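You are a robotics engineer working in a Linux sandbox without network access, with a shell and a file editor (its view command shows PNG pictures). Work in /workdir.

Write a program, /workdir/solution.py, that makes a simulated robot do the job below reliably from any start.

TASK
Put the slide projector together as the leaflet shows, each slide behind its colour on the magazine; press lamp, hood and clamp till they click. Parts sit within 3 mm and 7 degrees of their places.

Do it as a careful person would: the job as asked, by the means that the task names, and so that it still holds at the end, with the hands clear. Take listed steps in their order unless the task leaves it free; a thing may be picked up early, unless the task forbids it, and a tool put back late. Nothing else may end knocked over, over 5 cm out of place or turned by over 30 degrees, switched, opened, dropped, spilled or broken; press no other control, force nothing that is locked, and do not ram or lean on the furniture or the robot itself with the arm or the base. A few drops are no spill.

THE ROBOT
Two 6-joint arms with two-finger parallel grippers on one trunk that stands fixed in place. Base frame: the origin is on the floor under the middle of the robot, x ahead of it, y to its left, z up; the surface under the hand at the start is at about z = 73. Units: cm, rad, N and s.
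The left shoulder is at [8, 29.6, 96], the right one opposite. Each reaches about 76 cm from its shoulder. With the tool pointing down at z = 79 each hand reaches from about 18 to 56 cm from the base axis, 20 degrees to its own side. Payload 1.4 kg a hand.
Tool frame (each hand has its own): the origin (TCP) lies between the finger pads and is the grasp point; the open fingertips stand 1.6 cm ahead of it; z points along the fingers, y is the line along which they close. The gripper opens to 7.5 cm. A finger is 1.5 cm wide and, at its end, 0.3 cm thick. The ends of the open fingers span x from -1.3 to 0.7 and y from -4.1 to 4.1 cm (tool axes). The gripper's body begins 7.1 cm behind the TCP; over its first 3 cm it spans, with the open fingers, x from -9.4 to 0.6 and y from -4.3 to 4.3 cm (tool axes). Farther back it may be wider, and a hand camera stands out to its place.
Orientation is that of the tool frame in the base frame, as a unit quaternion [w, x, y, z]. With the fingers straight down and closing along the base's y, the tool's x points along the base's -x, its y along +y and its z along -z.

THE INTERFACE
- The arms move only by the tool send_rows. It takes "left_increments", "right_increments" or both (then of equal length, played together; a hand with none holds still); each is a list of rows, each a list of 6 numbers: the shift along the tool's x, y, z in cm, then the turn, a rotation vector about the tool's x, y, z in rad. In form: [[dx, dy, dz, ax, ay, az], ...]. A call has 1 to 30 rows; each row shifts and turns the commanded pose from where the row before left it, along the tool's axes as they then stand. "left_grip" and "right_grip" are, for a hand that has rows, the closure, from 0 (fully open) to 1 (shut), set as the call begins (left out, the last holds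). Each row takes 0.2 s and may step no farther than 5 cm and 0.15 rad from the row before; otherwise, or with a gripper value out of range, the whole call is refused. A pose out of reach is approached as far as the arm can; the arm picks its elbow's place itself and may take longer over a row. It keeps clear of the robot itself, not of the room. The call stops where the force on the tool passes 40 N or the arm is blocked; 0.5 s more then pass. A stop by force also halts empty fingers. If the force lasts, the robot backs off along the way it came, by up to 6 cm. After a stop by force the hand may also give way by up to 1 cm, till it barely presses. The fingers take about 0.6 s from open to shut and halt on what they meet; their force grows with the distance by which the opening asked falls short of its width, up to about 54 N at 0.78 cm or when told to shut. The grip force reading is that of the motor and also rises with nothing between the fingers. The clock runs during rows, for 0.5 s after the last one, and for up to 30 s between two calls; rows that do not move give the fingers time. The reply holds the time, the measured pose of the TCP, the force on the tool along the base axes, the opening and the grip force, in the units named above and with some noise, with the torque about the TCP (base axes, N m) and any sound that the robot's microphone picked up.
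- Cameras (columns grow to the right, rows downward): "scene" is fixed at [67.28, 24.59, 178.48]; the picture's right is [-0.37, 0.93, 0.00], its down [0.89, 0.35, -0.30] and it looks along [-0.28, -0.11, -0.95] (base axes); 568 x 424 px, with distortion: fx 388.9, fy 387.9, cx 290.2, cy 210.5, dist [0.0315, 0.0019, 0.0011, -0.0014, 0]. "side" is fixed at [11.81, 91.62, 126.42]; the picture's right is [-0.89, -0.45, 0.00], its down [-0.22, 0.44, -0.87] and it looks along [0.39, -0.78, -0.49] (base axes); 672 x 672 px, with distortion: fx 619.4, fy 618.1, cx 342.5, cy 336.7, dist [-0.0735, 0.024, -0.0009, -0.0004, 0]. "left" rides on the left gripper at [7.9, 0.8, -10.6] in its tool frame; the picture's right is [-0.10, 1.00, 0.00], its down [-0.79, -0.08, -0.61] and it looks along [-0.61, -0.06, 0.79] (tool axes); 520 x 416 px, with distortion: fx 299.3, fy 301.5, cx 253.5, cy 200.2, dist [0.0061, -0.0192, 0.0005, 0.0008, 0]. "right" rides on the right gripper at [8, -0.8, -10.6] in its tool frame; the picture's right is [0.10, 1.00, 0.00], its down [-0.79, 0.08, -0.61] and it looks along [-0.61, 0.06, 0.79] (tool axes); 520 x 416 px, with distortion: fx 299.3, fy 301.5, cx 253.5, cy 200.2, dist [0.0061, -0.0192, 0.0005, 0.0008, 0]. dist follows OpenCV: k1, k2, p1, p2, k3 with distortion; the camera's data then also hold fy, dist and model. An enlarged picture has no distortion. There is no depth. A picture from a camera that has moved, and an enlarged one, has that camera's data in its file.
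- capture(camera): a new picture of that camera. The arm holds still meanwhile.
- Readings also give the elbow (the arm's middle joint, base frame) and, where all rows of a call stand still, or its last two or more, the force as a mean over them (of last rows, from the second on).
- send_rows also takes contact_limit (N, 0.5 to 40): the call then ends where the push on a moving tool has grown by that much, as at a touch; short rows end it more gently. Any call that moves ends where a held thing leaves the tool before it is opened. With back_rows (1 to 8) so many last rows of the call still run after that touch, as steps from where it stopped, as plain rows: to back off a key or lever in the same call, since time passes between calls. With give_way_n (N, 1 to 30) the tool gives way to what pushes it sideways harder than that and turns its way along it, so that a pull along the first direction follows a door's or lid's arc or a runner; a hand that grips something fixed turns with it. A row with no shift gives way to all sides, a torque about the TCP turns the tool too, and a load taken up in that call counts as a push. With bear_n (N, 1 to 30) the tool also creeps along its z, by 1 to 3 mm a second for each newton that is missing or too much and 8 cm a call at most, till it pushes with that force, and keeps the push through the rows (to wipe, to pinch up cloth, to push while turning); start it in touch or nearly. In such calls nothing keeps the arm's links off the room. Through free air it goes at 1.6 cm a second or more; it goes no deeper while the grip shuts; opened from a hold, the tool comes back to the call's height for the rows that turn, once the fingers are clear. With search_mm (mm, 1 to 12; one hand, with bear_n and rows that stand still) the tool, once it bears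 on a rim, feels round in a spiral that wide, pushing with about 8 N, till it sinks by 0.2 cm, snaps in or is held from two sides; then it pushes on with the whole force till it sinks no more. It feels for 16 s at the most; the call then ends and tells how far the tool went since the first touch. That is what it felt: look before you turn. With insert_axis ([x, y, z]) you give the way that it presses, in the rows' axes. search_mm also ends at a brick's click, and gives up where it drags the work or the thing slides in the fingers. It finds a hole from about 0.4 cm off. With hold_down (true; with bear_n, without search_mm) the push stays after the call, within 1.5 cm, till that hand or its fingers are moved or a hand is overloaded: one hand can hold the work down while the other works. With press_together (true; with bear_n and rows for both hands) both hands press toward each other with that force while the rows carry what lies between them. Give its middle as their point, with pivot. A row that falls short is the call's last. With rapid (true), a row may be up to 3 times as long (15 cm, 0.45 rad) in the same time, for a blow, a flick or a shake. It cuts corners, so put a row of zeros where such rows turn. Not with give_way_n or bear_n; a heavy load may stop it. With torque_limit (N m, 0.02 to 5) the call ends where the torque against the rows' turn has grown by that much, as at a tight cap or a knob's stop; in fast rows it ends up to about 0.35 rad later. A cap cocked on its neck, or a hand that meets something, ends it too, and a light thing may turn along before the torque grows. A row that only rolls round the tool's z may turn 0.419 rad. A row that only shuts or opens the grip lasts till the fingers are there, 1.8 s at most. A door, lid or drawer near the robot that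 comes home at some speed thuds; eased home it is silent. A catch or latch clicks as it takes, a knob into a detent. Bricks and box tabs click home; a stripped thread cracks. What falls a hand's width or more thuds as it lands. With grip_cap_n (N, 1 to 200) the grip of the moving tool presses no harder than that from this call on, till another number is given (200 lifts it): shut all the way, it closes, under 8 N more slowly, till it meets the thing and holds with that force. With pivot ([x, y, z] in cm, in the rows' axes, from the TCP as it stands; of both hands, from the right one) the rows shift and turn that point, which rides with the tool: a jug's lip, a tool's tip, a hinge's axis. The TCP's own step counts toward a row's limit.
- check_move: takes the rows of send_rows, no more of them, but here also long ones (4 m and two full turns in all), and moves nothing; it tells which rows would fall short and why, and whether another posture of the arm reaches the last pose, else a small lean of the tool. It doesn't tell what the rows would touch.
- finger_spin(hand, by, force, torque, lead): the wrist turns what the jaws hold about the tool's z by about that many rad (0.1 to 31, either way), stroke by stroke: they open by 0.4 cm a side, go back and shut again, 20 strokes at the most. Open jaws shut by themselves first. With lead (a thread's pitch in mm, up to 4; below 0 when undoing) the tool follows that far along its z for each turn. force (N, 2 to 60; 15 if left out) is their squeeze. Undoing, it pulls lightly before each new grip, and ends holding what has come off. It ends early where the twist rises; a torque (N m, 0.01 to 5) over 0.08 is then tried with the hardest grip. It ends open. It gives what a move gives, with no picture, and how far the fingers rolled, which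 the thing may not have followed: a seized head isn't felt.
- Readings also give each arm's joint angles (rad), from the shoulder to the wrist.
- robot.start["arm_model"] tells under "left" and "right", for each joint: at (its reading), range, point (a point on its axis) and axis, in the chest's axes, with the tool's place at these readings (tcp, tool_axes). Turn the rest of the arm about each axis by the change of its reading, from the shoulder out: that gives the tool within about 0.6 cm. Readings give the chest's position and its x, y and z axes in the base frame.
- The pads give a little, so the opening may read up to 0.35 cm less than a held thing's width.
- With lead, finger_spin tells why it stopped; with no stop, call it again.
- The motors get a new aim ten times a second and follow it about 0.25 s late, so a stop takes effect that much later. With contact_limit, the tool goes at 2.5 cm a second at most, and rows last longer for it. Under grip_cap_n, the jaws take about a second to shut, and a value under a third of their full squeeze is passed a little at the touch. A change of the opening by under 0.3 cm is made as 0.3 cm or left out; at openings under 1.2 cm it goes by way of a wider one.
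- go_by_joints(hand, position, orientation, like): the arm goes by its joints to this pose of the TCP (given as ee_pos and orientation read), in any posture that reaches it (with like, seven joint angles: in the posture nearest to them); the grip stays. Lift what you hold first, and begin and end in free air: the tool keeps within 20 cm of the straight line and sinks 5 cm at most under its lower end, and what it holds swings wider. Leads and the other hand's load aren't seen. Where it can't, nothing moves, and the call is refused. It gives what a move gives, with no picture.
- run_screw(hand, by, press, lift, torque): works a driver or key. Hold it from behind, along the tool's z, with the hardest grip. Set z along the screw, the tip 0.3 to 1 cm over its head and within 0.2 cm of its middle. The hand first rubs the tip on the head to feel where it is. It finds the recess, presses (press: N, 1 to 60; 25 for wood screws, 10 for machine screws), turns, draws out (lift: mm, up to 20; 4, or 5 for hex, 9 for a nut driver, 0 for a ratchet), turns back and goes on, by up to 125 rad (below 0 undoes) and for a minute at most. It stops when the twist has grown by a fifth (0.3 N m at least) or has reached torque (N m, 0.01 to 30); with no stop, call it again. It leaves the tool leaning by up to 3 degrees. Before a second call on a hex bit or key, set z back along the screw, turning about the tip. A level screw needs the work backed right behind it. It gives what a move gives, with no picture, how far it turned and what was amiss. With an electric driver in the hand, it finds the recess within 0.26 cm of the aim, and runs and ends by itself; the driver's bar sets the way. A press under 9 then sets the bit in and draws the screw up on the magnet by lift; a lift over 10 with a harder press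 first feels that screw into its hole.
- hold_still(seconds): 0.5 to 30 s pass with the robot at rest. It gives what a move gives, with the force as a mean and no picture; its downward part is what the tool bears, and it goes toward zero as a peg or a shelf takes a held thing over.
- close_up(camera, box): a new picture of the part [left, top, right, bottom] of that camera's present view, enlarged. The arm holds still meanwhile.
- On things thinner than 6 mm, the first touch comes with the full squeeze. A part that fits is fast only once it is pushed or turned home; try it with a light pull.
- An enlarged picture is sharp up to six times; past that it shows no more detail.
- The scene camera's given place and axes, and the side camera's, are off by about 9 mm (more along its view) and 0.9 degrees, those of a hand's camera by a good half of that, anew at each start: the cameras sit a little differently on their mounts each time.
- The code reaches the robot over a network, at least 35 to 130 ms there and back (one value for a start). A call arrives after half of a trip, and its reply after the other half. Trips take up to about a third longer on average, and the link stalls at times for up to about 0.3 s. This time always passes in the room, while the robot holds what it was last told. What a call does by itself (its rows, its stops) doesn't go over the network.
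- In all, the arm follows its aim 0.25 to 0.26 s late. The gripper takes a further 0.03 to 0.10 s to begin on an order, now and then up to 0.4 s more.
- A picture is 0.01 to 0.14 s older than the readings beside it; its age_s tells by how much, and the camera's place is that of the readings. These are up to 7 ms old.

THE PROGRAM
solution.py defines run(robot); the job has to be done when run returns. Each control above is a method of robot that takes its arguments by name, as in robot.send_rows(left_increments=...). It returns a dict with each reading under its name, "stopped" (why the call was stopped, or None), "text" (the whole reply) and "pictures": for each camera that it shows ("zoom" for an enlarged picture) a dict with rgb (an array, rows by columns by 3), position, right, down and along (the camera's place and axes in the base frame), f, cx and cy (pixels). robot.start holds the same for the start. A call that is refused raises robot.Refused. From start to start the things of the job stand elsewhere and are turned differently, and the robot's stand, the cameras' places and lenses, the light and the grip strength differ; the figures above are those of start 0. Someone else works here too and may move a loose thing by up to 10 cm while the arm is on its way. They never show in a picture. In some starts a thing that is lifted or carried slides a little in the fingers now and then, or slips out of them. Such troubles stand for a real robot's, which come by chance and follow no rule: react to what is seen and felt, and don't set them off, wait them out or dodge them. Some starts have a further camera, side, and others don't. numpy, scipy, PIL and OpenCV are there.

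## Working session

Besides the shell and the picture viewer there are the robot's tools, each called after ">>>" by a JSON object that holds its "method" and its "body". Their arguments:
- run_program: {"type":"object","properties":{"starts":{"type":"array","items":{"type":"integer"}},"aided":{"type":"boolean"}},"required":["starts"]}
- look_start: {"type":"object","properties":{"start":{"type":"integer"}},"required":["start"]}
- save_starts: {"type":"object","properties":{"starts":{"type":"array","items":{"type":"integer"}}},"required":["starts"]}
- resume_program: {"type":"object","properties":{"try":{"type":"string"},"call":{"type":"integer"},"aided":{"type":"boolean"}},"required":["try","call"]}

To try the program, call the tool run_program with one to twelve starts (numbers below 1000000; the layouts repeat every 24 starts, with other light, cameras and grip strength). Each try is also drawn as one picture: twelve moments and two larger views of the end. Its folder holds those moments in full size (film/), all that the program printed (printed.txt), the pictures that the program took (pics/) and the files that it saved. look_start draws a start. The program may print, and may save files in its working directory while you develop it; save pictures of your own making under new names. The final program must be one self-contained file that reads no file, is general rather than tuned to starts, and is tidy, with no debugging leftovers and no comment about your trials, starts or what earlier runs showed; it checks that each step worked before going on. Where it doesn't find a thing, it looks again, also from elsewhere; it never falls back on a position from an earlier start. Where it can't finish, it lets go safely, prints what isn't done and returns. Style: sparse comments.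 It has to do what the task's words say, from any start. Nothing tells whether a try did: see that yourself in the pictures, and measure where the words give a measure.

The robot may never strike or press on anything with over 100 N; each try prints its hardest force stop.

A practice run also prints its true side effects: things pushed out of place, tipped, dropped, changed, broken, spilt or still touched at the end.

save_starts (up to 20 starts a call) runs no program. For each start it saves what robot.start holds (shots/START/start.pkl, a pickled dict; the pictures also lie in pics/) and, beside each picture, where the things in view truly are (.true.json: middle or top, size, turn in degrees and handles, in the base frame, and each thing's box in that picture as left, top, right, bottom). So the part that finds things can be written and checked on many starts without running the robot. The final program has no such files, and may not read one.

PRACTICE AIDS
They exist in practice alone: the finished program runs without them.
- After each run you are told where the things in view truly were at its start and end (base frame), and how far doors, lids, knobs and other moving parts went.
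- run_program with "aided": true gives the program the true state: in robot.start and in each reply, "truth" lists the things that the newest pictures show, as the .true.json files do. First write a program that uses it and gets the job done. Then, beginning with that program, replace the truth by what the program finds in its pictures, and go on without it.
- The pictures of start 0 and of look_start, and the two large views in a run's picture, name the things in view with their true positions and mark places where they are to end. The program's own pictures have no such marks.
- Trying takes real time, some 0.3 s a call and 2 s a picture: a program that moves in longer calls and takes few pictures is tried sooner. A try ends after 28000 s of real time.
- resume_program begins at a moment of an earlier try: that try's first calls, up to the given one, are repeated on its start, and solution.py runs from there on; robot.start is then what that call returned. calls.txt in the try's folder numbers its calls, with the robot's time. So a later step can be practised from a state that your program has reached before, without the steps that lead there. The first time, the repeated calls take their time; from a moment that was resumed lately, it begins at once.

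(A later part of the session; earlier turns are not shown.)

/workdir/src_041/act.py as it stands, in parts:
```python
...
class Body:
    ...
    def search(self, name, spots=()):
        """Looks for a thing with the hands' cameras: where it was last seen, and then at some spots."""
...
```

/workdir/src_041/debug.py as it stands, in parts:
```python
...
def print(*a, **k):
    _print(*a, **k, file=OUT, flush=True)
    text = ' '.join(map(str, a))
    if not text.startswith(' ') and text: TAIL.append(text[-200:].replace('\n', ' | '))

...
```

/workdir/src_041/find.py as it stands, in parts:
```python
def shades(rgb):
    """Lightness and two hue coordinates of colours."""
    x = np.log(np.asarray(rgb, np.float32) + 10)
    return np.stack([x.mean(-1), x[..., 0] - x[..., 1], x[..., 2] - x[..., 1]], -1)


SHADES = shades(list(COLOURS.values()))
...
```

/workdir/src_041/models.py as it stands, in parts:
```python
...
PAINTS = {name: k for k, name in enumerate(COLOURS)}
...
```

>>> {"method": "run_program", "body": {"starts": [168,169,170,171,172,173,174,175,176,189]}}

```text
start 168: the program ran to its end; ended at 1227 s after 622 calls; force stops 0; side effects: none; picture: runs/041_start168/film.png
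truly, at the start (base frame, cm): slide projector middle [50.6, 14.5, 77.8], turned -94.0 degrees; lamp mirror middle [39.3, 53.4, 76.3], turned -93.0 degrees; condenser middle [49.9, 51.7, 76.3], turned 49.0 degrees; heat filter middle [38.6, 38.4, 76.3], turned -93.0 degrees; condenser middle [44.2, 51.8, 76.3], turned 1.0 degrees; projection lens middle [57.4, -8.5, 76.3], turned -91.0 degrees; slide magazine middle [47.4, -12.6, 75.1], turned -91.0 degrees; green slide middle [37.4, -12.2, 76.3], turned -91.0 degrees; red slide middle [37.5, -3.2, 76.3], turned -91.0 degrees; white slide middle [37.3, -21.2, 76.3], turned -91.0 degrees; blue slide middle [37.4, -15.2, 76.3], turned -91.0 degrees; yellow slide middle [37.5, -9.2, 76.3], turned -91.0 degrees; purple slide middle [37.4, -18.2, 76.3], turned -91.0 degrees; orange slide middle [37.5, -6.2, 76.3], turned -91.0 degrees; projector lamp middle [61.5, 29.6, 74.1], turned 106.0 degrees; lamp hood middle [58.4, 47.9, 78.1], turned -93.0 degrees
truly, at the end (base frame, cm): slide projector middle [39.6, 13.5, 77.8], turned -91.0 degrees; lamp mirror middle [43.6, 24.5, 79.3], turned -91.0 degrees; condenser middle [43.7, 18.5, 79.3], turned 89.0 degrees; heat filter middle [43.6, 16.3, 79.3], turned -91.0 degrees; condenser middle [43.5, 14.1, 79.3], turned -90.0 degrees; projection lens middle [43.5, 4.6, 79.3], turned -91.0 degrees; slide magazine middle [34.8, 11.8, 77.3], turned -90.0 degrees; green slide middle [34.9, 17.1, 78.9], turned -90.0 degrees; red slide middle [34.8, 15.6, 78.9], turned -90.0 degrees; white slide middle [34.8, 14.1, 78.9], turned -90.0 degrees; blue slide middle [34.8, 12.6, 78.9], turned -90.0 degrees; yellow slide middle [34.8, 11.1, 78.9], turned -90.0 degrees; purple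 slide middle [34.8, 9.6, 78.9], turned -90.0 degrees; orange slide middle [34.8, 8.0, 78.9], turned -90.0 degrees; projector lamp middle [43.6, 21.6, 79.0], turned -2.0 degrees; lamp hood middle [43.6, 19.3, 80.3], turned -91.0 degrees
the clamp has moved
The projector is put together.
cpu 104 calls 622

start 169: the program ran to its end; ended at 1318 s after 643 calls; force stops 0; side effects: none; picture: runs/041_start169/film.png
truly, at the start (base frame, cm): slide projector middle [49.2, 12.1, 77.8], turned -98.0 degrees; lamp mirror middle [37.9, 47.2, 76.3], turned -89.0 degrees; condenser middle [46.8, 39.5, 76.3], turned 70.0 degrees; heat filter middle [38.2, 32.2, 76.3], turned -89.0 degrees; condenser middle [48.4, 54.8, 73.7], turned -66.0 degrees; projection lens middle [58.3, -3.9, 75.2], turned -157.0 degrees; slide magazine middle [49.0, -18.3, 75.1], turned -90.0 degrees; green slide middle [39.0, -18.0, 76.3], turned -90.0 degrees; red slide middle [39.0, -9.0, 76.3], turned -90.0 degrees; white slide middle [39.0, -27.0, 76.3], turned -90.0 degrees; blue slide middle [39.0, -21.0, 76.3], turned -90.0 degrees; yellow slide middle [39.0, -15.0, 76.3], turned -90.0 degrees; purple slide middle [39.0, -24.0, 76.3], turned -90.0 degrees; orange slide middle [39.0, -12.0, 76.3], turned -90.0 degrees; projector lamp middle [48.4, 29.7, 74.9], turned 92.0 degrees; lamp hood middle [59.4, 36.4, 78.1], turned -87.0 degrees
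truly, at the end (base frame, cm): slide projector middle [41.8, 11.1, 77.8], turned -98.0 degrees; lamp mirror middle [47.3, 21.5, 79.3], turned -98.0 degrees; condenser middle [46.4, 15.6, 79.3], turned 82.0 degrees; heat filter middle [46.2, 13.4, 79.3], turned -98.0 degrees; condenser middle [45.9, 11.2, 79.3], turned -98.0 degrees; projection lens middle [44.6, 1.7, 79.3], turned -98.0 degrees; slide magazine middle [36.8, 10.1, 77.3], turned -98.0 degrees; green slide middle [37.6, 15.3, 78.9], turned -98.0 degrees; red slide middle [37.4, 13.8, 78.9], turned -98.0 degrees; white slide middle [37.2, 12.3, 78.9], turned -98.0 degrees; blue slide middle [37.0, 10.9, 78.9], turned -98.0 degrees; yellow slide middle [36.8, 9.4, 78.9], turned -98.0 degrees; purple slide middle [36.6, 7.9, 78.9], turned -98.0 degrees; orange slide middle [36.4, 6.4, 78.9], turned -98.0 degrees; projector lamp middle [46.9, 18.6, 79.0], turned 88.0 degrees; lamp hood middle [46.6, 16.3, 80.3], turned -98.0 degrees
the condenser 2 is not where it was
The projector is put together.
cpu 117 calls 643

start 170: the program ran to its end; ended at 1135 s after 572 calls; force stops 0; side effects: none; picture: runs/041_start170/film.png
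truly, at the start (base frame, cm): slide projector middle [46.5, -2.1, 77.8], turned -92.0 degrees; lamp mirror middle [33.0, 31.9, 76.3], turned -89.0 degrees; condenser middle [44.6, 26.5, 76.3], turned 40.0 degrees; heat filter middle [33.4, 16.9, 76.3], turned -89.0 degrees; condenser middle [39.4, 22.8, 76.3], turned -172.0 degrees; projection lens middle [53.8, -29.6, 76.3], turned -94.0 degrees; slide magazine middle [43.5, -33.1, 75.1], turned -94.0 degrees; green slide middle [33.6, -32.0, 76.3], turned -94.0 degrees; red slide middle [34.3, -23.0, 76.3], turned -94.0 degrees; white slide middle [32.9, -41.0, 76.3], turned -94.0 degrees; blue slide middle [33.4, -35.0, 76.3], turned -94.0 degrees; yellow slide middle [33.8, -29.0, 76.3], turned -94.0 degrees; purple slide middle [33.1, -38.0, 76.3], turned -94.0 degrees; orange slide middle [34.1, -26.0, 76.3], turned -94.0 degrees; projector lamp middle [30.0, 4.7, 74.1], turned -95.0 degrees; lamp hood middle [57.6, 25.6, 78.1], turned 0.0 degrees
truly, at the end (base frame, cm): slide projector middle [46.5, -2.1, 77.8], turned -92.0 degrees; lamp mirror middle [51.0, 8.7, 79.3], turned -92.0 degrees; condenser middle [50.8, 2.7, 79.3], turned 88.0 degrees; heat filter middle [50.6, 0.5, 79.3], turned -93.0 degrees; condenser middle [50.6, -1.7, 79.3], turned -92.0 degrees; projection lens middle [50.1, -11.3, 79.3], turned -92.0 degrees; slide magazine middle [41.7, -3.7, 77.3], turned -92.0 degrees; green slide middle [42.0, 1.6, 78.9], turned -92.0 degrees; red slide middle [41.9, 0.1, 78.9], turned -93.0 degrees; white slide middle [41.8, -1.4, 78.9], turned -92.0 degrees; blue slide middle [41.8, -2.9, 78.9], turned -92.0 degrees; yellow slide middle [41.7, -4.4, 78.9], turned -92.0 degrees; purple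 slide middle [41.6, -6.0, 78.9], turned -92.0 degrees; orange slide middle [41.6, -7.4, 78.9], turned -93.0 degrees; projector lamp middle [50.9, 5.8, 79.0], turned -138.0 degrees; lamp hood middle [50.8, 3.5, 80.3], turned -92.0 degrees
the lamp slipped out of the fingers
found lamp[33.8  1.2 74. ] missing []
The projector is put together.
cpu 92 calls 572

start 171: the program ran to its end; ended at 1341 s after 638 calls; force stops 0; side effects: none; picture: runs/041_start171/film.png
truly, at the start (base frame, cm): slide projector middle [49.5, 11.0, 77.8], turned -90.0 degrees; lamp mirror middle [37.1, 47.4, 76.3], turned -87.0 degrees; condenser middle [42.5, 48.4, 76.3], turned 23.0 degrees; heat filter middle [37.9, 32.4, 76.3], turned -87.0 degrees; condenser middle [39.0, 39.0, 76.3], turned -171.0 degrees; projection lens middle [59.1, -5.0, 75.2], turned -179.0 degrees; slide magazine middle [49.2, -18.1, 75.1], turned -88.0 degrees; green slide middle [39.2, -18.1, 76.3], turned -88.0 degrees; red slide middle [38.9, -9.1, 76.3], turned -88.0 degrees; white slide middle [39.5, -27.1, 76.3], turned -88.0 degrees; blue slide middle [39.3, -21.1, 76.3], turned -88.0 degrees; yellow slide middle [39.1, -15.1, 76.3], turned -88.0 degrees; purple slide middle [39.4, -24.1, 76.3], turned -88.0 degrees; orange slide middle [39.0, -12.1, 76.3], turned -88.0 degrees; projector lamp middle [47.3, 30.3, 74.9], turned 3.0 degrees; lamp hood middle [58.8, 42.2, 78.1], turned 81.0 degrees
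truly, at the end (base frame, cm): slide projector middle [46.3, 9.0, 77.8], turned -89.0 degrees; lamp mirror middle [50.3, 20.0, 79.3], turned -89.0 degrees; condenser middle [50.3, 14.0, 79.3], turned 90.0 degrees; heat filter middle [50.3, 11.8, 79.3], turned -90.0 degrees; condenser middle [50.3, 9.6, 79.3], turned -90.0 degrees; projection lens middle [50.3, 0.2, 79.3], turned -90.0 degrees; slide magazine middle [41.6, 7.2, 77.3], turned -89.0 degrees; green slide middle [41.5, 12.4, 78.9], turned -89.0 degrees; red slide middle [41.6, 10.9, 78.9], turned -89.0 degrees; white slide middle [41.5, 9.4, 78.9], turned -89.0 degrees; blue slide middle [41.6, 8.0, 78.9], turned -89.0 degrees; yellow slide middle [41.6, 6.5, 78.9], turned -89.0 degrees; purple slide middle [41.6, 5.0, 78.9], turned -89.0 degrees; orange slide middle [41.6, 3.4, 78.9], turned -90.0 degrees; projector lamp middle [50.2, 17.1, 79.0], turned 92.0 degrees; lamp hood middle [50.3, 14.8, 80.3], turned -90.0 degrees
The projector is put together.
cpu 105 calls 638

start 172: the program ran to its end; ended at 1111 s after 579 calls; force stops 0; side effects: none; picture: runs/041_start172/film.png
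truly, at the start (base frame, cm): slide projector middle [54.0, 6.6, 77.8], turned -88.0 degrees; lamp mirror middle [43.4, 42.6, 76.3], turned -94.0 degrees; condenser middle [46.7, 38.8, 76.3], turned -88.0 degrees; heat filter middle [42.4, 27.6, 76.3], turned -94.0 degrees; condenser middle [54.2, 42.0, 76.3], turned -27.0 degrees; projection lens middle [66.7, -13.3, 75.8], turned 155.0 degrees; slide magazine middle [52.6, -22.5, 75.1], turned -88.0 degrees; green slide middle [42.6, -22.5, 76.3], turned -88.0 degrees; red slide middle [42.4, -13.5, 76.3], turned -88.0 degrees; white slide middle [42.8, -31.5, 76.3], turned -88.0 degrees; blue slide middle [42.7, -25.5, 76.3], turned -88.0 degrees; yellow slide middle [42.5, -19.5, 76.3], turned -88.0 degrees; purple slide middle [42.8, -28.5, 76.3], turned -88.0 degrees; orange slide middle [42.4, -16.5, 76.3], turned -88.0 degrees; projector lamp middle [49.5, 25.1, 74.9], turned 33.0 degrees; lamp hood middle [65.3, 35.2, 78.1], turned 71.0 degrees
truly, at the end (base frame, cm): slide projector middle [47.0, 4.2, 77.8], turned -87.0 degrees; lamp mirror middle [50.4, 15.4, 79.3], turned -87.0 degrees; condenser middle [50.9, 5.0, 79.3], turned -87.0 degrees; heat filter middle [50.8, 7.2, 79.3], turned -87.0 degrees; condenser middle [50.7, 9.4, 79.3], turned -87.0 degrees; projection lens middle [51.4, -4.5, 79.3], turned -87.0 degrees; slide magazine middle [42.3, 2.2, 77.3], turned -87.0 degrees; green slide middle [42.0, 7.5, 78.9], turned -87.0 degrees; red slide middle [42.2, 6.0, 78.9], turned -87.0 degrees; white slide middle [42.2, 4.5, 78.9], turned -87.0 degrees; blue slide middle [42.3, 3.0, 78.9], turned -87.0 degrees; yellow slide middle [42.4, 1.5, 78.9], turned -87.0 degrees; purple slide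 middle [42.5, 0.0, 78.9], turned -87.0 degrees; orange slide middle [42.5, -1.5, 78.9], turned -87.0 degrees; projector lamp middle [50.5, 12.5, 79.0], turned -172.0 degrees; lamp hood middle [50.7, 10.2, 80.3], turned -87.0 degrees
The projector is put together.
cpu 91 calls 579

start 173: the program ran to its end; ended at 1729 s after 817 calls; force stops 0; side effects: none; picture: runs/041_start173/film.png
truly, at the start (base frame, cm): slide projector middle [59.3, 7.2, 77.8], turned -89.0 degrees; lamp mirror middle [49.0, 42.5, 76.3], turned -90.0 degrees; condenser middle [56.6, 34.1, 76.3], turned -4.0 degrees; heat filter middle [49.0, 27.5, 76.3], turned -90.0 degrees; condenser middle [49.2, 49.8, 73.7], turned -56.0 degrees; projection lens middle [67.8, -17.7, 76.3], turned -91.0 degrees; slide magazine middle [57.8, -21.8, 75.1], turned -91.0 degrees; green slide middle [47.8, -21.4, 76.3], turned -91.0 degrees; red slide middle [47.9, -12.4, 76.3], turned -91.0 degrees; white slide middle [47.7, -30.4, 76.3], turned -91.0 degrees; blue slide middle [47.8, -24.4, 76.3], turned -91.0 degrees; yellow slide middle [47.8, -18.4, 76.3], turned -91.0 degrees; purple slide middle [47.7, -27.4, 76.3], turned -91.0 degrees; orange slide middle [47.9, -15.4, 76.3], turned -91.0 degrees; projector lamp middle [56.0, 26.9, 74.9], turned 98.0 degrees; lamp hood middle [76.1, 38.3, 78.0], turned -128.0 degrees
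truly, at the end (base frame, cm): slide projector middle [50.4, 5.1, 77.8], turned -84.0 degrees; lamp mirror middle [53.3, 16.4, 79.3], turned -84.0 degrees; condenser middle [53.8, 10.4, 79.3], turned -85.0 degrees; heat filter middle [54.1, 8.2, 79.3], turned -85.0 degrees; condenser middle [54.3, 6.0, 79.3], turned 95.0 degrees; projection lens middle [55.2, -3.4, 79.3], turned -85.0 degrees; slide magazine middle [45.8, 2.9, 77.3], turned -84.0 degrees; green slide middle [45.3, 8.1, 78.9], turned -84.0 degrees; red slide middle [45.4, 6.6, 78.9], turned -84.0 degrees; white slide middle [45.6, 5.1, 78.9], turned -84.0 degrees; blue slide middle [45.7, 3.7, 78.9], turned -84.0 degrees; yellow slide middle [45.9, 2.1, 78.9], turned -85.0 degrees; purple slide middle [46.0, 0.7, 78.9], turned -84.0 degrees; orange slide middle [46.2, -0.9, 78.9], turned -85.0 degrees; projector lamp middle [53.6, 13.5, 79.0], turned -162.0 degrees; lamp hood middle [53.8, 11.2, 80.3], turned -84.0 degrees
the clamp does not go in
The projector is put together.
cpu 118 calls 817

start 174: the program ran to its end; ended at 1727 s after 763 calls; force stops 0; side effects: none; picture: runs/041_start174/film.png
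truly, at the start (base frame, cm): slide projector middle [54.8, 7.5, 77.8], turned 162.0 degrees; lamp mirror middle [43.4, 43.1, 76.3], turned -93.0 degrees; condenser middle [57.4, 35.5, 76.3], turned 164.0 degrees; heat filter middle [42.5, 28.1, 76.3], turned -93.0 degrees; condenser middle [54.1, 48.8, 73.8], turned 87.0 degrees; projection lens middle [64.4, -18.4, 76.3], turned -90.0 degrees; slide magazine middle [56.0, -22.1, 75.1], turned -103.0 degrees; green slide middle [44.4, -22.5, 76.3], turned -90.0 degrees; red slide middle [44.4, -13.5, 76.3], turned -90.0 degrees; white slide middle [44.5, -31.5, 76.3], turned -90.0 degrees; blue slide middle [44.5, -25.5, 76.3], turned -90.0 degrees; yellow slide middle [44.4, -19.5, 76.3], turned -90.0 degrees; purple slide middle [44.5, -28.5, 76.3], turned -90.0 degrees; orange slide middle [44.4, -16.5, 76.3], turned -90.0 degrees; projector lamp middle [58.1, 24.7, 74.9], turned 71.0 degrees; lamp hood middle [66.7, 36.9, 78.1], turned -125.0 degrees
truly, at the end (base frame, cm): slide projector middle [47.2, 5.5, 77.8], turned 162.0 degrees; lamp mirror middle [56.5, -1.8, 79.3], turned 162.0 degrees; condenser middle [50.7, 0.1, 79.3], turned 162.0 degrees; heat filter middle [48.7, 0.8, 79.3], turned 162.0 degrees; condenser middle [46.6, 1.5, 79.3], turned 162.0 degrees; projection lens middle [37.6, 4.5, 79.3], turned 162.0 degrees; slide magazine middle [47.1, 10.6, 77.3], turned 162.0 degrees; green slide middle [52.1, 9.0, 78.9], turned -18.0 degrees; red slide middle [50.7, 9.4, 78.9], turned 162.0 degrees; white slide middle [49.2, 9.9, 78.9], turned -18.0 degrees; blue slide middle [47.8, 10.3, 78.9], turned -18.0 degrees; yellow slide middle [46.4, 10.8, 78.9], turned -18.0 degrees; purple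 slide middle [44.9, 11.3, 78.9], turned -18.0 degrees; orange slide middle [43.5, 11.8, 78.9], turned -17.0 degrees; projector lamp middle [53.7, -0.8, 79.0], turned -143.0 degrees; lamp hood middle [51.5, -0.1, 80.3], turned 162.0 degrees
the condenser 2 is not where it was
the right arm was held up
found missing []
The projector is put together.
cpu 153 calls 763

start 175: the program ran to its end; ended at 1257 s after 631 calls; force stops 0; side effects: none; picture: runs/041_start175/film.png
truly, at the start (base frame, cm): slide projector middle [55.7, 4.2, 77.8], turned -29.0 degrees; lamp mirror middle [45.1, 42.4, 76.3], turned -92.0 degrees; condenser middle [55.6, 42.6, 76.3], turned -33.0 degrees; heat filter middle [44.5, 27.4, 76.3], turned -92.0 degrees; condenser middle [53.0, 36.5, 76.3], turned -115.0 degrees; projection lens middle [63.6, -18.9, 76.3], turned -89.0 degrees; slide magazine middle [54.5, -20.7, 75.1], turned 89.0 degrees; green slide middle [43.7, -23.1, 76.3], turned -89.0 degrees; red slide middle [43.6, -14.1, 76.3], turned -89.0 degrees; white slide middle [43.9, -32.1, 76.3], turned -89.0 degrees; blue slide middle [43.8, -26.1, 76.3], turned -89.0 degrees; yellow slide middle [43.7, -20.1, 76.3], turned -89.0 degrees; purple slide middle [43.8, -29.1, 76.3], turned -89.0 degrees; orange slide middle [43.7, -17.1, 76.3], turned -89.0 degrees; projector lamp middle [50.1, 29.5, 74.9], turned 33.0 degrees; lamp hood middle [69.3, 36.7, 78.1], turned -28.0 degrees
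truly, at the end (base frame, cm): slide projector middle [51.6, 7.9, 77.8], turned -31.0 degrees; lamp mirror middle [44.2, 17.0, 79.3], turned -32.0 degrees; condenser middle [53.1, 11.6, 79.3], turned -31.0 degrees; heat filter middle [51.3, 12.8, 79.3], turned -31.0 degrees; condenser middle [49.3, 13.9, 79.3], turned -31.0 degrees; projection lens middle [61.3, 6.7, 79.3], turned -31.0 degrees; slide magazine middle [50.6, 2.9, 77.3], turned -31.0 degrees; green slide middle [46.1, 5.7, 78.9], turned -31.0 degrees; red slide middle [47.4, 4.9, 78.9], turned -31.0 degrees; white slide middle [48.6, 4.1, 78.9], turned -31.0 degrees; blue slide middle [50.0, 3.3, 78.9], turned -31.0 degrees; yellow slide middle [51.2, 2.6, 78.9], turned -32.0 degrees; purple slide middle [52.5, 1.8, 78.9], turned -31.0 degrees; orange slide middle [53.8, 1.0, 78.9], turned -31.0 degrees; projector lamp middle [46.7, 15.5, 79.0], turned 129.0 degrees; lamp hood middle [48.7, 14.3, 80.3], turned -31.0 degrees
the magazine slipped out of the fingers
found magazine[ 53.5 -20.5  75.2] missing []
The projector is put together.
cpu 103 calls 631

start 176: the program ran to its end; ended at 108 s after 51 calls; force stops 0; side effects: none; picture: runs/041_start176/film.png
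truly, at the start (base frame, cm): slide projector middle [47.2, -3.9, 77.8], turned -93.0 degrees; lamp mirror middle [34.1, 33.7, 76.3], turned -89.0 degrees; condenser middle [33.1, 28.8, 76.3], turned 153.0 degrees; heat filter middle [34.3, 18.7, 76.3], turned -89.0 degrees; condenser middle [42.8, 26.6, 76.3], turned -166.0 degrees; projection lens middle [63.3, -22.3, 75.2], turned -88.0 degrees; slide magazine middle [45.0, -32.3, 75.1], turned -88.0 degrees; green slide middle [35.0, -32.3, 76.3], turned -88.0 degrees; red slide middle [34.7, -23.3, 76.3], turned -88.0 degrees; white slide middle [35.3, -41.3, 76.3], turned -88.0 degrees; blue slide middle [35.1, -35.3, 76.3], turned -88.0 degrees; yellow slide middle [34.9, -29.3, 76.3], turned -88.0 degrees; purple slide middle [35.2, -38.3, 76.3], turned -88.0 degrees; orange slide middle [34.8, -26.3, 76.3], turned -88.0 degrees; projector lamp middle [36.3, 13.7, 74.4], turned 19.0 degrees; lamp hood middle [58.2, 27.0, 78.1], turned 156.0 degrees
truly, at the end (base frame, cm): slide projector middle [47.2, -3.9, 77.8], turned -93.0 degrees; lamp mirror middle [34.1, 33.7, 76.3], turned -89.0 degrees; condenser middle [33.1, 28.8, 76.3], turned 153.0 degrees; heat filter middle [34.3, 18.7, 76.3], turned -89.0 degrees; condenser middle [42.8, 26.6, 76.3], turned -166.0 degrees; projection lens middle [63.3, -22.3, 75.2], turned -88.0 degrees; slide magazine middle [45.0, -32.3, 75.1], turned -88.0 degrees; green slide middle [35.0, -32.3, 76.3], turned -88.0 degrees; red slide middle [34.7, -23.3, 76.3], turned -88.0 degrees; white slide middle [35.3, -41.3, 76.3], turned -88.0 degrees; blue slide middle [35.1, -35.3, 76.3], turned -88.0 degrees; yellow slide middle [34.9, -29.3, 76.3], turned -88.0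 degrees; purple slide middle [35.2, -38.3, 76.3], turned -88.0 degrees; orange slide middle [34.8, -26.3, 76.3], turned -88.0 degrees; projector lamp middle [36.3, 13.7, 74.4], turned 19.0 degrees; lamp hood middle [58.2, 27.0, 78.1], turned 156.0 degrees
the projector is nowhere to be seen
Not done: lamp, mirror, condenser 1, condenser 2, filter, hood, lens, clamp, magazine, red, orange, yellow, green, blue, purple, white
cpu 24 calls 51

start 189: the program ran to its end; ended at 1241 s after 641 calls; force stops 0; side effects: none; picture: runs/041_start189/film.png
truly, at the start (base frame, cm): slide projector middle [51.2, 1.1, 77.8], turned -97.0 degrees; lamp mirror middle [39.9, 38.4, 76.3], turned -94.0 degrees; condenser middle [46.2, 37.9, 76.3], turned -6.0 degrees; heat filter middle [38.8, 23.4, 76.3], turned -94.0 degrees; condenser middle [46.6, 27.6, 76.3], turned 137.0 degrees; projection lens middle [58.0, -23.7, 76.3], turned -90.0 degrees; slide magazine middle [48.1, -27.9, 75.1], turned -90.0 degrees; green slide middle [38.1, -27.7, 76.3], turned -90.0 degrees; red slide middle [38.1, -18.7, 76.3], turned -90.0 degrees; white slide middle [38.1, -36.7, 76.3], turned -90.0 degrees; blue slide middle [38.1, -30.7, 76.3], turned -90.0 degrees; yellow slide middle [38.1, -24.7, 76.3], turned -90.0 degrees; purple slide middle [38.1, -33.7, 76.3], turned -90.0 degrees; orange slide middle [38.1, -21.7, 76.3], turned -90.0 degrees; projector lamp middle [54.3, 23.9, 74.9], turned 124.0 degrees; lamp hood middle [62.0, 28.5, 78.1], turned -103.0 degrees
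truly, at the end (base frame, cm): slide projector middle [44.1, 1.0, 77.8], turned -92.0 degrees; lamp mirror middle [48.4, 11.9, 79.3], turned -92.0 degrees; condenser middle [48.1, 1.5, 79.3], turned -92.0 degrees; heat filter middle [48.1, 3.7, 79.3], turned -92.0 degrees; condenser middle [48.2, 5.9, 79.3], turned 88.0 degrees; projection lens middle [47.7, -8.1, 79.3], turned -92.0 degrees; slide magazine middle [39.3, -0.5, 77.3], turned -92.0 degrees; green slide middle [39.4, 4.8, 78.9], turned -92.0 degrees; red slide middle [39.4, 3.3, 78.9], turned -92.0 degrees; white slide middle [39.3, 1.8, 78.9], turned -92.0 degrees; blue slide middle [39.3, 0.2, 78.9], turned -92.0 degrees; yellow slide middle [39.3, -1.2, 78.9], turned -92.0 degrees; purple slide middle [39.2, -2.7, 78.9], turned -92.0 degrees; orange slide middle [39.2, -4.2, 78.9], turned -92.0 degrees; projector lamp middle [48.3, 9.0, 79.0], turned 179.0 degrees; lamp hood middle [48.2, 6.7, 80.3], turned -92.0 degrees
shove hood F=0.0 [62.4 27.4 78.2] to [59.4 18.1 78.2] by -6
found hood[60.  18.2 77.8] missing []
the magazine slipped out of the fingers
found magazine[ 46.7 -30.1  75.3] missing []
The projector is put together.
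cpu 105 calls 641
```

```bash
cd /workdir; cut -c1-260 runs/041_start176/trace.txt | head -30; ls runs/041_start176/; python - <<'E'
import cv2,glob
a=cv2.imread('runs/041_start176/stock9.jpg') if glob.glob('runs/041_start176/stock9.jpg') else cv2.imread(sorted(glob.glob('runs/041_start176/stock*.jpg'))[0]); print(a.shape); cv2.imwrite('v/a.png',cv2.resize(a,None,fx=.8,fy=.8,interpolation=cv2.INTER_AREA))
E
cat src/find.py
```

```text
    #1 t=5.3 l n=23 [13.99, 59.94, 100.94] F[0.8, 2.2, 0.7] op=7.49/0.0 
    #2 t=9.3 r n=17 [14.04, -59.95, 100.84] F[0.1, -0.8, -0.2] op=7.49/0.0 
  stock @9
 found missing ['lamp', 'mirror', 'condenser 1', 'condenser 2', 'hood', 'lens', 'magazine', 'orange', 'yellow', 'blue', 'white', 'projector', 'slide tray', 'optics tray', 'leaflet']
  search (call 9)
    #10 t=23.0 l n=21 [39.79, 10.75, 93.33] F[-1.1, 0.6, 1.2] op=7.49/0.0 
    @11 l   red!! 0.33/52/c6 d=0.00,0.0;
    #12 t=26.5 l n=10 [40.34, -0.07, 87.11] F[-0.3, 1.1, 0.6] op=7.49/0.1 
    @13 l
    #14 t=30.7 l n=12 [45.06, 8.31, 86.77] F[-1.1, 1.2, -1.0] op=7.49/0.1 
    @15 l   red!! 0.21/58/c9 d=0.00,0.0;
    #16 t=34.4 l n=9 [28.8, 8.04, 86.91] F[-0.2, -0.3, -0.2] op=7.49/0.1 
    @17 l   green 0.49/59/c4 d=5.74,2.5;
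    #18 t=38.3 l n=13 [43.59, 0.59, 89.28] F[0.6, -0.7, -0.7] op=7.49/0.0 
    @19 l
    #20 t=45.5 r n=21 [41.7, -31.88, 93.5] F[1.3, 0.5, 0.7] op=7.49/0.0 
    @21 r   red!! 0.27/91/c9 d=0.00,0.0;   green 0.84/64/c1 d=2.18,1.4;   clamp!! 0.00/0/c0 d=0.00,0.0;
    #22 t=49.0 l n=10 [39.26, 18.55, 89.49] F[0.3, 0.0, -1.3] op=7.49/0.1 
    @23 l
    #24 t=52.3 r n=9 [29.36, -23.97, 90.22] F[0.6, 0.4, -0.1] op=7.49/0.0 
    @25 r   green 0.83/56/c2 d=0.81,2.9;   purple 0.58/73/c0 d=0.16,1.5;
    #26 t=57.6 l n=21 [32.96, 27.54, 90.46] F[-0.2, -0.2, -0.3] op=7.49/0.0 
    @27 l
    #28 t=61.4 r n=13 [44.22, -16.7, 86.34] F[-0.2, -1.0, 0.1] op=7.49/0.0 
    @29 r   red!! 0.30/106/c5 d=0.00,0.0;
    #30 t=67.3 l n=20 [42.62, 19.47, 87.28] F[-0.8, 0.1, -0.5] op=7.49/0.0 
    @31 l
    #32 t=71.7 r n=9 [41.85, -34.38, 87.87] F[-2.5, 0.6, 0.1] op=7.49/0.1 
    @33 r   clamp 0.68/103/c6 d=2.60,3.0;   filter!! 0.30/86/c6 d=0.00,0.0;   red? 0.44/47/c1 d=0.00,0.0;
    #34 t=74.8 l n=9 [39.15, 36.16, 89.49] F[-0.3, -1.0, -0.9] op=7.49/0.0 
calls.txt
film
film.png
log.pkl
pics
printed.txt
solution.py
stock9.jpg
stock9.pkl
trace.txt
views.pkl
(999, 1101, 3)


def shades(rgb):
    """Lightness and two hue coordinates of colours."""
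    x = np.log(np.asarray(rgb, np.float32) + 10)
    return np.stack([x.mean(-1), x[..., 0] - x[..., 1], x[..., 2] - x[..., 1]], -1)


SHADES = shades(list(COLOURS.values()))
VIVID = ('brass', 'scarlet', 'filter', 'red', 'orange', 'yellow', 'green', 'blue', 'purple')
PALE = ('china', 'cream', 'bulb', 'paper', 'white')
SHADOW_TINT, DARK_TINT = np.float32([(0.1, -0.15), (0.05, -0.04)])
HUE_WIDTHS = {'dark': 0.1, 'wood': 0.05, 'steel': 0.05, 'bulb': 0.05, 'white': 0.05, 'paper': 0.05}


def likeness(seen, name):
    """How well colours (as shades) agree with a paint, from 0 to 1, allowing for shadow."""
    shade = SHADES[PAINTS[name]]
    d, hue = seen - shade, shade[1:]
    off = d[..., 1:] - (DARK_TINT if name == 'dark' else np.clip(-d[..., :1], 0, 0.6) * SHADOW_TINT * (name not in ('table', 'wood')))
    off += np.clip(-(off @ hue) / (hue @ hue), -0.1, 0.3 if name in VIVID else 0.2)[..., None] * hue
    width = 0.07 if name in VIVID else HUE_WIDTHS.get(name, 0.03)
    light = np.where(d[..., 0] > 0, d[..., 0] / (0.25 if name == 'dark' else 0.45), d[..., 0] / (0.45 if name in PALE else 0.7))
    return np.exp(-0.5 * ((off[..., 0] ** 2 + off[..., 1] ** 2) / width ** 2 + (light * light) ** 2))


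def headings(ways, step=12):
    """Each way of resting (axis and angle of its tilt, and the turn that repeats it) at every heading."""
    return [rot(EZ, np.radians(a)) @ rot(axis, np.radians(tilt)) for axis, tilt, period in ways for a in np.arange(0, period, step)]


PLATE_RESTS = headings([(EY, 0, 180), (EY, 90, 90), (EY, 45, 360)])
RESTS = {
    'projector': headings([(EY, 0, 360)]), 'board': headings([(EY, 0, 180)]),
    'leaflet': [rot(EZ, a) for a in np.radians(np.arange(-24, 25, 6))],
    'hood': headings([(EY, 0, 360), (EX, 90, 360), (EX, -90, 360)]), 'magazine': headings([(EY, 0, 360), (EX, 90, 360), (EX, -90, 360)]),
    'lens': headings([(EY, 0, 360), (EY, 25, 360), (EY, -25, 360), (EY, 90, 1), (EY, -90, 1)]),
    'clamp': headings([(EY, 90, 360), (EY, 0, 180), (EY, 180, 180), (EX, 90, 360)]), 'lamp': headings([(EY, 90, 360), (EY, 0, 1)]),
    'mirror': headings([(EY, 0, 360), (EY, 90, 90), (EY, -90, 90)]),
    'condenser': PLATE_RESTS, 'filter': PLATE_RESTS, **{c: headings([(EY, 0, 180), (EY, 90, 180), (EY, 45, 360)]) for c in LABELS}}


class Survey:
    """Finds things in a view by their colours, with the table's green as the measure of the light."""

    def __init__(self, view):
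        self.view = view
        seen = shades(cv2.GaussianBlur(view.rgb.astype(np.float32), (0, 0), 0.7))
        few, table = seen[::5, ::5].reshape(-1, 3), SHADES[PAINTS['table']]
        green = few[(few[:, 1] < 0.5 * table[1]) & (few[:, 2] - few[:, 1] < 0.3)]
        self.seen = seen + table - (np.median(green, 0) if len(green) > 200 else table)
        self.green, self.wood, self.evidences = likeness(self.seen, 'table'), likeness(self.seen, 'wood'), {}
        self.taken = np.zeros(seen.shape[:2], np.uint8)
        bare = cv2.morphologyEx(np.uint8(self.green > 0.4), cv2.MORPH_OPEN, np.ones((5, 5)))
        count, labels, stats, _ = cv2.connectedComponentsWithStats(bare)
        large = 1 + np.flatnonzero(stats[1:, cv2.CC_STAT_AREA] > 0.02 * stats[1:, cv2.CC_STAT_AREA].max(initial=0))
        self.outline = cv2.convexHull(cv2.findNonZero(np.uint8(np.isin(labels, large))))[:, 0] if count > 1 else np.zeros((1, 2), np.int32)
        self.table = cv2.fillConvexPoly(np.zeros_like(self.taken), self.outline, 1)

    def evidence(self, paint):
        """For each pixel, from -1 to 1: how much it speaks for this paint against the bare table or a tray."""
        if paint not in self.evidences:
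            name = list(COLOURS)[paint]
            match, ground, other = likeness(self.seen, name), np.maximum(self.green, self.wood), 0.3
            if name in ('wood', 'beige', 'paper'):
                ground, other = np.maximum(self.green, self.wood - match), 0.3 * (name == 'beige')
            found = match * (1 - ground) - (1 - match) * (other + (1 - other) * ground) * (0.5 if name == 'steel' else 1)
            self.evidences[paint] = np.float16(found if name in VIVID else np.where(self.table, found, np.float32(0 if name == 'paper' else -0.4)))
        return self.evidences[paint]

    def take(self, model, T, but=-1):
        """Sets aside what a known thing covers, but for one of its solids."""
        uv, lo, hi = self.pixels(model, T, 2)
        _, which, solid, _, _ = self.view.cast(uv + 0.5, [(model, T)])
        covered = np.uint8((which == 0) & (solid != but)).reshape((hi - lo) // 2 + 1).T
        part = self.taken[lo[1]:hi[1] + 1, lo[0]:hi[0] + 1]
        part |= cv2.dilate(np.kron(covered, np.ones((2, 2), np.uint8)), np.ones((3, 3)))[:len(part), :part.shape[1]]

    def pixels(self, model, T, step=0):
        """A grid of pixels over the box round a model, and that box's corners."""
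        uv = self.view.project(apply(T, model.points))
        lo, hi = np.clip([uv.min(0) - step, uv.max(0) + step], 0, self.view.size - 1).astype(int)
        step = step or 1 + int(np.sqrt((hi - lo).prod()) / 70)
        return np.mgrid[lo[0]:hi[0] + 1:step, lo[1]:hi[1] + 1:step].reshape(2, -1).T, lo, hi

    def agreement(self, model, T, others=()):
        """Mean evidence over what the view shows of a model."""
        uv = self.pixels(model, T)[0]
        _, which, _, paint, _ = self.view.cast(uv, [(model, T), *others])
        own = (which == 0) & (paint > PAINTS['glass'])
        total = sum(self.evidence(k)[uv[own & (paint == k), 1], uv[own & (paint == k), 0]].sum(dtype=float) for k in np.unique(paint[own]))
        return total / max(own.sum(), 10)

    def sites(self, model, radius, count, allowed):
        """Places where the model's paints gather, on a picture shrunk to some pixels per radius."""
        k = min(1.0, 10 / radius)
        shrink = lambda image: cv2.resize(np.float32(image), None, fx=k, fy=k, interpolation=cv2.INTER_AREA)
        free, heat = 1 - shrink(self.taken), 0
        for paint, share in model.shares.items():
            near = cv2.GaussianBlur(shrink(np.maximum(self.evidence(paint), 0)) * free, (0, 0), 0.45 * radius * k)
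            heat = heat + np.sqrt(share * np.maximum(near, 0))
        rows, columns = np.nonzero((heat == cv2.dilate(heat, np.ones((7, 7)))) & (heat > 0.08))
        uv = (np.column_stack([columns, rows])[np.argsort(-heat[rows, columns])] + 0.5) / k
        return [p for p in uv if allowed(self.view.on_level(p, TOP))][:count]

    def placings(self, kind, level, allowed, count):
        """Rough poses from matching the painted outline of each way of resting around the likely sites."""
        view, model = self.view, MODELS[kind]
        radius = model.radius * view.f / np.linalg.norm(view.on_level(view.size / 2, TOP) - view.eye)
        k = min(1.0, 24 / radius)
        maps = {paint: cv2.resize(np.float32(np.where(self.taken, -0.1, self.evidence(paint))), None, fx=k, fy=k, interpolation=cv2.INTER_AREA)
                for paint in model.shares}
        tries = []
        for n, site in enumerate(self.sites(model, radius, count, allowed)):
            base = level(view.on_level(site, TOP + 1))
            half = int(1.1 * k * model.radius * view.f / view.depth(view.on_level(site, base + model.radius / 2))) + 1
            reach, middle = int(0.8 * half), np.rint((site + 0.5) * k - 0.5)
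            grid = (np.stack(np.meshgrid(*[np.arange(-half, half + 1)] * 2), -1) + middle + 0.5) / k - 0.5
            corner = np.float32(np.column_stack([np.eye(2), half + reach - middle]))
            crops = {paint: cv2.warpAffine(image, corner, (2 * (half + reach) + 1,) * 2, flags=cv2.INTER_NEAREST) for paint, image in maps.items()}
            for R in RESTS[kind]:
                height = base - ((model.points - model.centre) @ R[2]).min()
                place = lambda uv: frame(R, view.on_level(uv, height) - R @ model.centre)
                paints = view.cast(grid.reshape(-1, 2), [(model, place(grid[half, half]))])[3].reshape(grid.shape[:2])
                score = sum(cv2.matchTemplate(crops[paint], np.float32(paints == paint), cv2.TM_CCORR) for paint in crops)
                _, top, _, at = cv2.minMaxLoc(score)
                tries.append((top, n, place(grid[half, half] + (np.array(at) - reach) / k)))
        chosen, marks = [], model.points[::3]
        for top, n, T in sorted(tries, key=lambda t: -t[0]):
            like = any(np.abs(apply(T, marks) - apply(other, marks)).max() < 0.45 * model.radius for _, other in chosen)
            if top > 0 and not like and sum(m == n for m, _ in chosen) < 3:
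                chosen.append((n, T))
        return [T for _, T in chosen[:3 * count]]

    def check(self, kind, T, cov, scene):
        result = fit(self.view, MODELS[kind], T, cov, scene, spacing=2.5)
        result.colour = self.agreement(MODELS[kind], result.pose, scene)
        result.merit = (result.merit + 0.5 * result.colour) * result.count / (result.count + 20)
        return result

    def find(self, kind, scene, level=lambda P: TOP, allowed=lambda P: True, count=3):
        """Fits at the likely places of a thing, the best first."""
        model, found = MODELS[kind], [Fit(np.eye(4))]
        for T in self.placings(kind, level, allowed, count):
            lever, (height, tilt) = carry(apply(T, model.centre), T[:3, 3]), (0.3, 5) if model.radius < 10 else (1.0, 0.7)
            found.append(self.check(kind, T, lever @ spread([0.2 + 0.04 * model.radius] * 2 + [height], [tilt, tilt, 7]) @ lever.T, scene))
        return sorted(found, key=lambda f: -f.merit)
```

View /workdir/v/a.png

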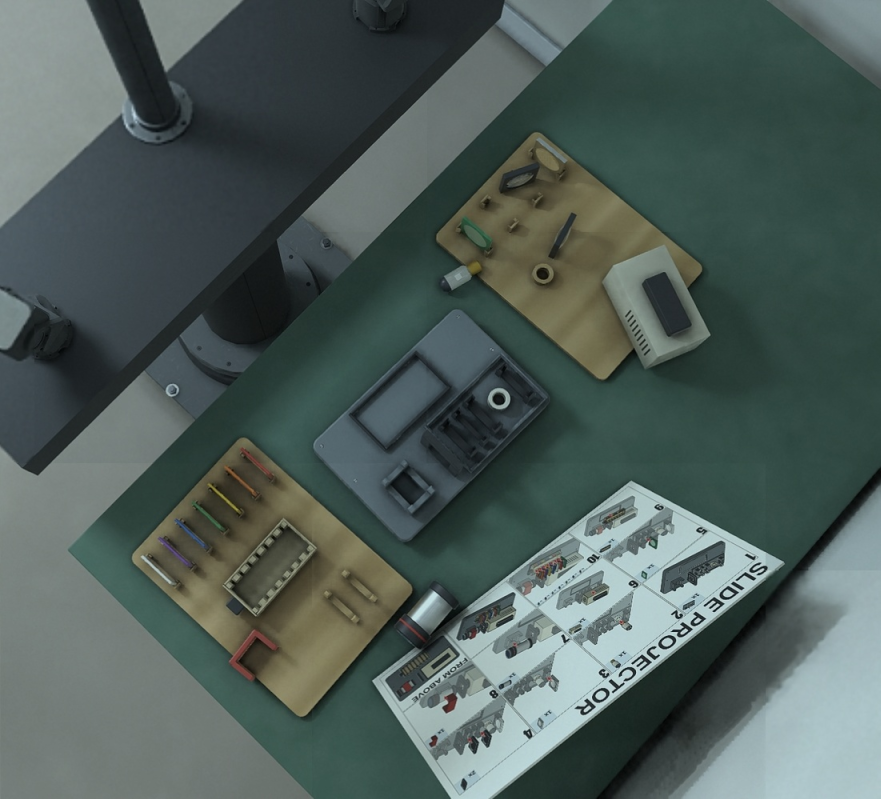

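```bash
cd /workdir && export OMP_NUM_THREADS=1 OPENBLAS_NUM_THREADS=1; sed -n 1,15p src/models.py | cut -c1-250; grep -n "COLOURS" -A6 src/shape.py | head -12; ls shots | wc -l; ls shots/0 shots/0/pics; cat > t43.py <<'E'
from lib import *
import glob
table=SHADES[PAINTS['table']]; print('table',table.round(2))
for d in sorted(glob.glob('runs/04*')+glob.glob('runs/039*')):
    f=sorted(glob.glob(d+'/stock*.jpg'),key=lambda f:int(re.search(r'stock(\d+)',f).group(1)))[0]
    rgb=cv2.imread(f)[:,:,::-1]
    seen = shades(cv2.GaussianBlur(rgb.astype(np.float32), (0, 0), 0.7)); few=seen[::5, ::5].reshape(-1, 3)
    green = few[(few[:, 1] < 0.5 * table[1]) & (few[:, 2] - few[:, 1] < 0.3)]
    g=few[:,1]+few[:,2]; g2=few[g<np.percentile(g,25)+0.05]
    print(d[5:],(np.median(green,0)-table).round(2),round(len(green)/len(few),2),(np.median(g2,0)-table).round(2),round(len(g2)/len(few),2))
E
python t43.py
```

```text
COLOURS = {
    'unknown': (100, 100, 100), 'glass': (100, 100, 100), 'table': (62, 78, 66), 'wood': (134, 110, 75),
    'deck': (93, 97, 97), 'dark': (47, 47, 45), 'finger': (56, 55, 52), 'china': (178, 174, 157),
    'cream': (151, 146, 125), 'beige': (129, 116, 87), 'steel': (134, 133, 123), 'brass': (133, 105, 44),
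    'bulb': (141, 138, 124), 'scarlet': (133, 63, 54), 'filter': (70, 109, 74), 'paper': (194, 188, 168),
    'red': (143, 64, 53), 'orange': (174, 105, 57), 'yellow': (175, 149, 61), 'green': (70, 105, 68),
    'blue': (59, 78, 115), 'purple': (89, 64, 105), 'white': (172, 168, 154)}
PAINTS = {name: k for k, name in enumerate(COLOURS)}
LABELS = ('red', 'orange', 'yellow', 'green', 'blue', 'purple', 'white')
PLATES = ('mirror', 'filter', 'condenser', *LABELS)
SIGNS = (-1, 1)
DECK, AXIS_Y, AXIS_Z, BOARD = 3.0, 4.0, 6.3, 0.8
SLOTS = {'mirror': (-11.0, 0.38), 'rear': (-5.0, 0.48), 'filter': (-2.8, 0.28), 'front': (-0.6, 0.48)}
40
shots/0:
pics
start.pkl

shots/0/pics:
000_left.json
000_left.png
000_left.true.json
000_right.json
000_right.png
000_right.true.json
000_scene.json
000_scene.png
000_scene.true.json
000_side.json
000_side.png
000_side.true.json
table [ 4.36 -0.2  -0.15]
039_start121 [-0.11  0.01  0.  ] 0.3 [-0.11  0.01  0.  ] 0.3
039_start123 [ 0.2   0.02 -0.02] 0.31 [ 0.2   0.02 -0.02] 0.31
039_start125 [ 0.03  0.04 -0.02] 0.27 [ 0.03  0.04 -0.02] 0.27
039_start131 [-0.16  0.02  0.  ] 0.32 [-0.16  0.02  0.  ] 0.32
039_start134 [-0.11  0.02  0.01] 0.25 [-0.11  0.02  0.01] 0.26
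039_start136 [0.3  0.01 0.02] 0.3 [0.3  0.01 0.02] 0.3
039_start138 [ 0.02 -0.03  0.01] 0.31 [ 0.02 -0.03  0.01] 0.3
039_start140 [ 0.01  0.05 -0.03] 0.34 [ 0.01  0.05 -0.04] 0.34
039_start142 [-0.15  0.02  0.02] 0.23 [-0.13  0.02  0.01] 0.3
039_start143 [ 0.05  0.01 -0.01] 0.33 [ 0.05  0.01 -0.01] 0.33
040_start145 [-0.13 -0.01  0.01] 0.27 [-0.13 -0.01  0.01] 0.27
040_start148 [-0.11  0.03 -0.02] 0.25 [-0.11  0.03 -0.02] 0.26
040_start149 [-0.03 -0.01  0.01] 0.29 [-0.03 -0.01  0.01] 0.29
040_start157 [-0.03  0.01 -0.02] 0.32 [-0.03  0.01 -0.02] 0.32
040_start158 [ 0.17  0.07 -0.08] 0.3 [ 0.16  0.07 -0.08] 0.34
040_start160 [0.11 0.03 0.03] 0.39 [0.11 0.03 0.03] 0.38
040_start162 [-0.08 -0.01  0.02] 0.27 [-0.08 -0.01  0.02] 0.27
040_start165 [ 0.01  0.02 -0.03] 0.33 [ 0.01  0.02 -0.03] 0.33
040_start166 [-0.11  0.01 -0.02] 0.31 [-0.11  0.01 -0.03] 0.31
040_start167 [-0.06  0.04 -0.02] 0.26 [-0.06  0.04 -0.02] 0.27
041_start168 [ 0.13  0.03 -0.03] 0.27 [ 0.12  0.03 -0.03] 0.27
041_start169 [ 0.05 -0.    0.01] 0.37 [ 0.05 -0.    0.01] 0.36
041_start170 [ 0.07  0.04 -0.02] 0.41 [ 0.07  0.04 -0.02] 0.41
041_start171 [ 0.19  0.02 -0.02] 0.32 [ 0.19  0.02 -0.02] 0.32
041_start172 [0.04 0.01 0.01] 0.26 [0.04 0.01 0.01] 0.26
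041_start173 [ 0.04  0.04 -0.05] 0.28 [ 0.04  0.04 -0.05] 0.29
041_start174 [ 0.04  0.04 -0.  ] 0.39 [ 0.04  0.04 -0.01] 0.4
041_start175 [-0.09  0.01  0.02] 0.29 [-0.09  0.01  0.02] 0.29
041_start176 [-0.04  0.02  0.12] 0.73 [-0.07 -0.13  0.07] 0.34
041_start189 [-0.01  0.02 -0.04] 0.33 [-0.01  0.02 -0.04] 0.33
```

>>> {"method": "save_starts", "body": {"starts": [1000,1001,1002,1003,1004,1005,1006,1007,1008,1009,1010,1011,1012,1013,1014,1015,1016,1017,1018,1019]}}

```text
shots/1000: start.pkl, pics/000_scene.true.json, pics/000_right.true.json, pics/000_left.true.json, pics/000_side.true.json
shots/1001: start.pkl, pics/000_scene.true.json, pics/000_right.true.json, pics/000_left.true.json, pics/000_side.true.json
shots/1002: start.pkl, pics/000_scene.true.json, pics/000_right.true.json, pics/000_left.true.json, pics/000_side.true.json
shots/1003: start.pkl, pics/000_scene.true.json, pics/000_right.true.json, pics/000_left.true.json, pics/000_side.true.json
shots/1004: start.pkl, pics/000_scene.true.json, pics/000_right.true.json, pics/000_left.true.json, pics/000_side.true.json
shots/1005: start.pkl, pics/000_scene.true.json, pics/000_right.true.json, pics/000_left.true.json, pics/000_side.true.json
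shots/1006: start.pkl, pics/000_scene.true.json, pics/000_right.true.json, pics/000_left.true.json, pics/000_side.true.json
shots/1007: start.pkl, pics/000_scene.true.json, pics/000_right.true.json, pics/000_left.true.json, pics/000_side.true.json
shots/1008: start.pkl, pics/000_scene.true.json, pics/000_right.true.json, pics/000_left.true.json, pics/000_side.true.json
shots/1009: start.pkl, pics/000_scene.true.json, pics/000_right.true.json, pics/000_left.true.json, pics/000_side.true.json
shots/1010: start.pkl, pics/000_scene.true.json, pics/000_right.true.json, pics/000_left.true.json, pics/000_side.true.json
shots/1011: start.pkl, pics/000_scene.true.json, pics/000_right.true.json, pics/000_left.true.json, pics/000_side.true.json
shots/1012: start.pkl, pics/000_scene.true.json, pics/000_right.true.json, pics/000_left.true.json, pics/000_side.true.json
shots/1013: start.pkl, pics/000_scene.true.json, pics/000_right.true.json, pics/000_left.true.json, pics/000_side.true.json
shots/1014: start.pkl, pics/000_scene.true.json, pics/000_right.true.json, pics/000_left.true.json, pics/000_side.true.json
shots/1015: start.pkl, pics/000_scene.true.json, pics/000_right.true.json, pics/000_left.true.json, pics/000_side.true.json
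shots/1016: start.pkl, pics/000_scene.true.json, pics/000_right.true.json, pics/000_left.true.json, pics/000_side.true.json
shots/1017: start.pkl, pics/000_scene.true.json, pics/000_right.true.json, pics/000_left.true.json, pics/000_side.true.json
shots/1018: start.pkl, pics/000_scene.true.json, pics/000_right.true.json, pics/000_left.true.json, pics/000_side.true.json
shots/1019: start.pkl, pics/000_scene.true.json, pics/000_right.true.json, pics/000_left.true.json, pics/000_side.true.json
```

>>> {"method": "save_starts", "body": {"starts": [1020,1021,1022,1023,1024,1025,1026,1027,1028,1029,1030,1031,1032,1033,1034,1035,1036,1037,1038,1039]}}

```text
shots/1020: start.pkl, pics/000_scene.true.json, pics/000_right.true.json, pics/000_left.true.json, pics/000_side.true.json
shots/1021: start.pkl, pics/000_scene.true.json, pics/000_right.true.json, pics/000_left.true.json, pics/000_side.true.json
shots/1022: start.pkl, pics/000_scene.true.json, pics/000_right.true.json, pics/000_left.true.json, pics/000_side.true.json
shots/1023: start.pkl, pics/000_scene.true.json, pics/000_right.true.json, pics/000_left.true.json, pics/000_side.true.json
shots/1024: start.pkl, pics/000_scene.true.json, pics/000_right.true.json, pics/000_left.true.json, pics/000_side.true.json
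shots/1025: start.pkl, pics/000_scene.true.json, pics/000_right.true.json, pics/000_left.true.json, pics/000_side.true.json
shots/1026: start.pkl, pics/000_scene.true.json, pics/000_right.true.json, pics/000_left.true.json, pics/000_side.true.json
shots/1027: start.pkl, pics/000_scene.true.json, pics/000_right.true.json, pics/000_left.true.json, pics/000_side.true.json
shots/1028: start.pkl, pics/000_scene.true.json, pics/000_right.true.json, pics/000_left.true.json, pics/000_side.true.json
shots/1029: start.pkl, pics/000_scene.true.json, pics/000_right.true.json, pics/000_left.true.json, pics/000_side.true.json
shots/1030: start.pkl, pics/000_scene.true.json, pics/000_right.true.json, pics/000_left.true.json, pics/000_side.true.json
shots/1031: start.pkl, pics/000_scene.true.json, pics/000_right.true.json, pics/000_left.true.json, pics/000_side.true.json
shots/1032: start.pkl, pics/000_scene.true.json, pics/000_right.true.json, pics/000_left.true.json, pics/000_side.true.json
shots/1033: start.pkl, pics/000_scene.true.json, pics/000_right.true.json, pics/000_left.true.json, pics/000_side.true.json
shots/1034: start.pkl, pics/000_scene.true.json, pics/000_right.true.json, pics/000_left.true.json, pics/000_side.true.json
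shots/1035: start.pkl, pics/000_scene.true.json, pics/000_right.true.json, pics/000_left.true.json, pics/000_side.true.json
shots/1036: start.pkl, pics/000_scene.true.json, pics/000_right.true.json, pics/000_left.true.json, pics/000_side.true.json
shots/1037: start.pkl, pics/000_scene.true.json, pics/000_right.true.json, pics/000_left.true.json, pics/000_side.true.json
shots/1038: start.pkl, pics/000_scene.true.json, pics/000_right.true.json, pics/000_left.true.json, pics/000_side.true.json
shots/1039: start.pkl, pics/000_scene.true.json, pics/000_right.true.json, pics/000_left.true.json, pics/000_side.true.json
```

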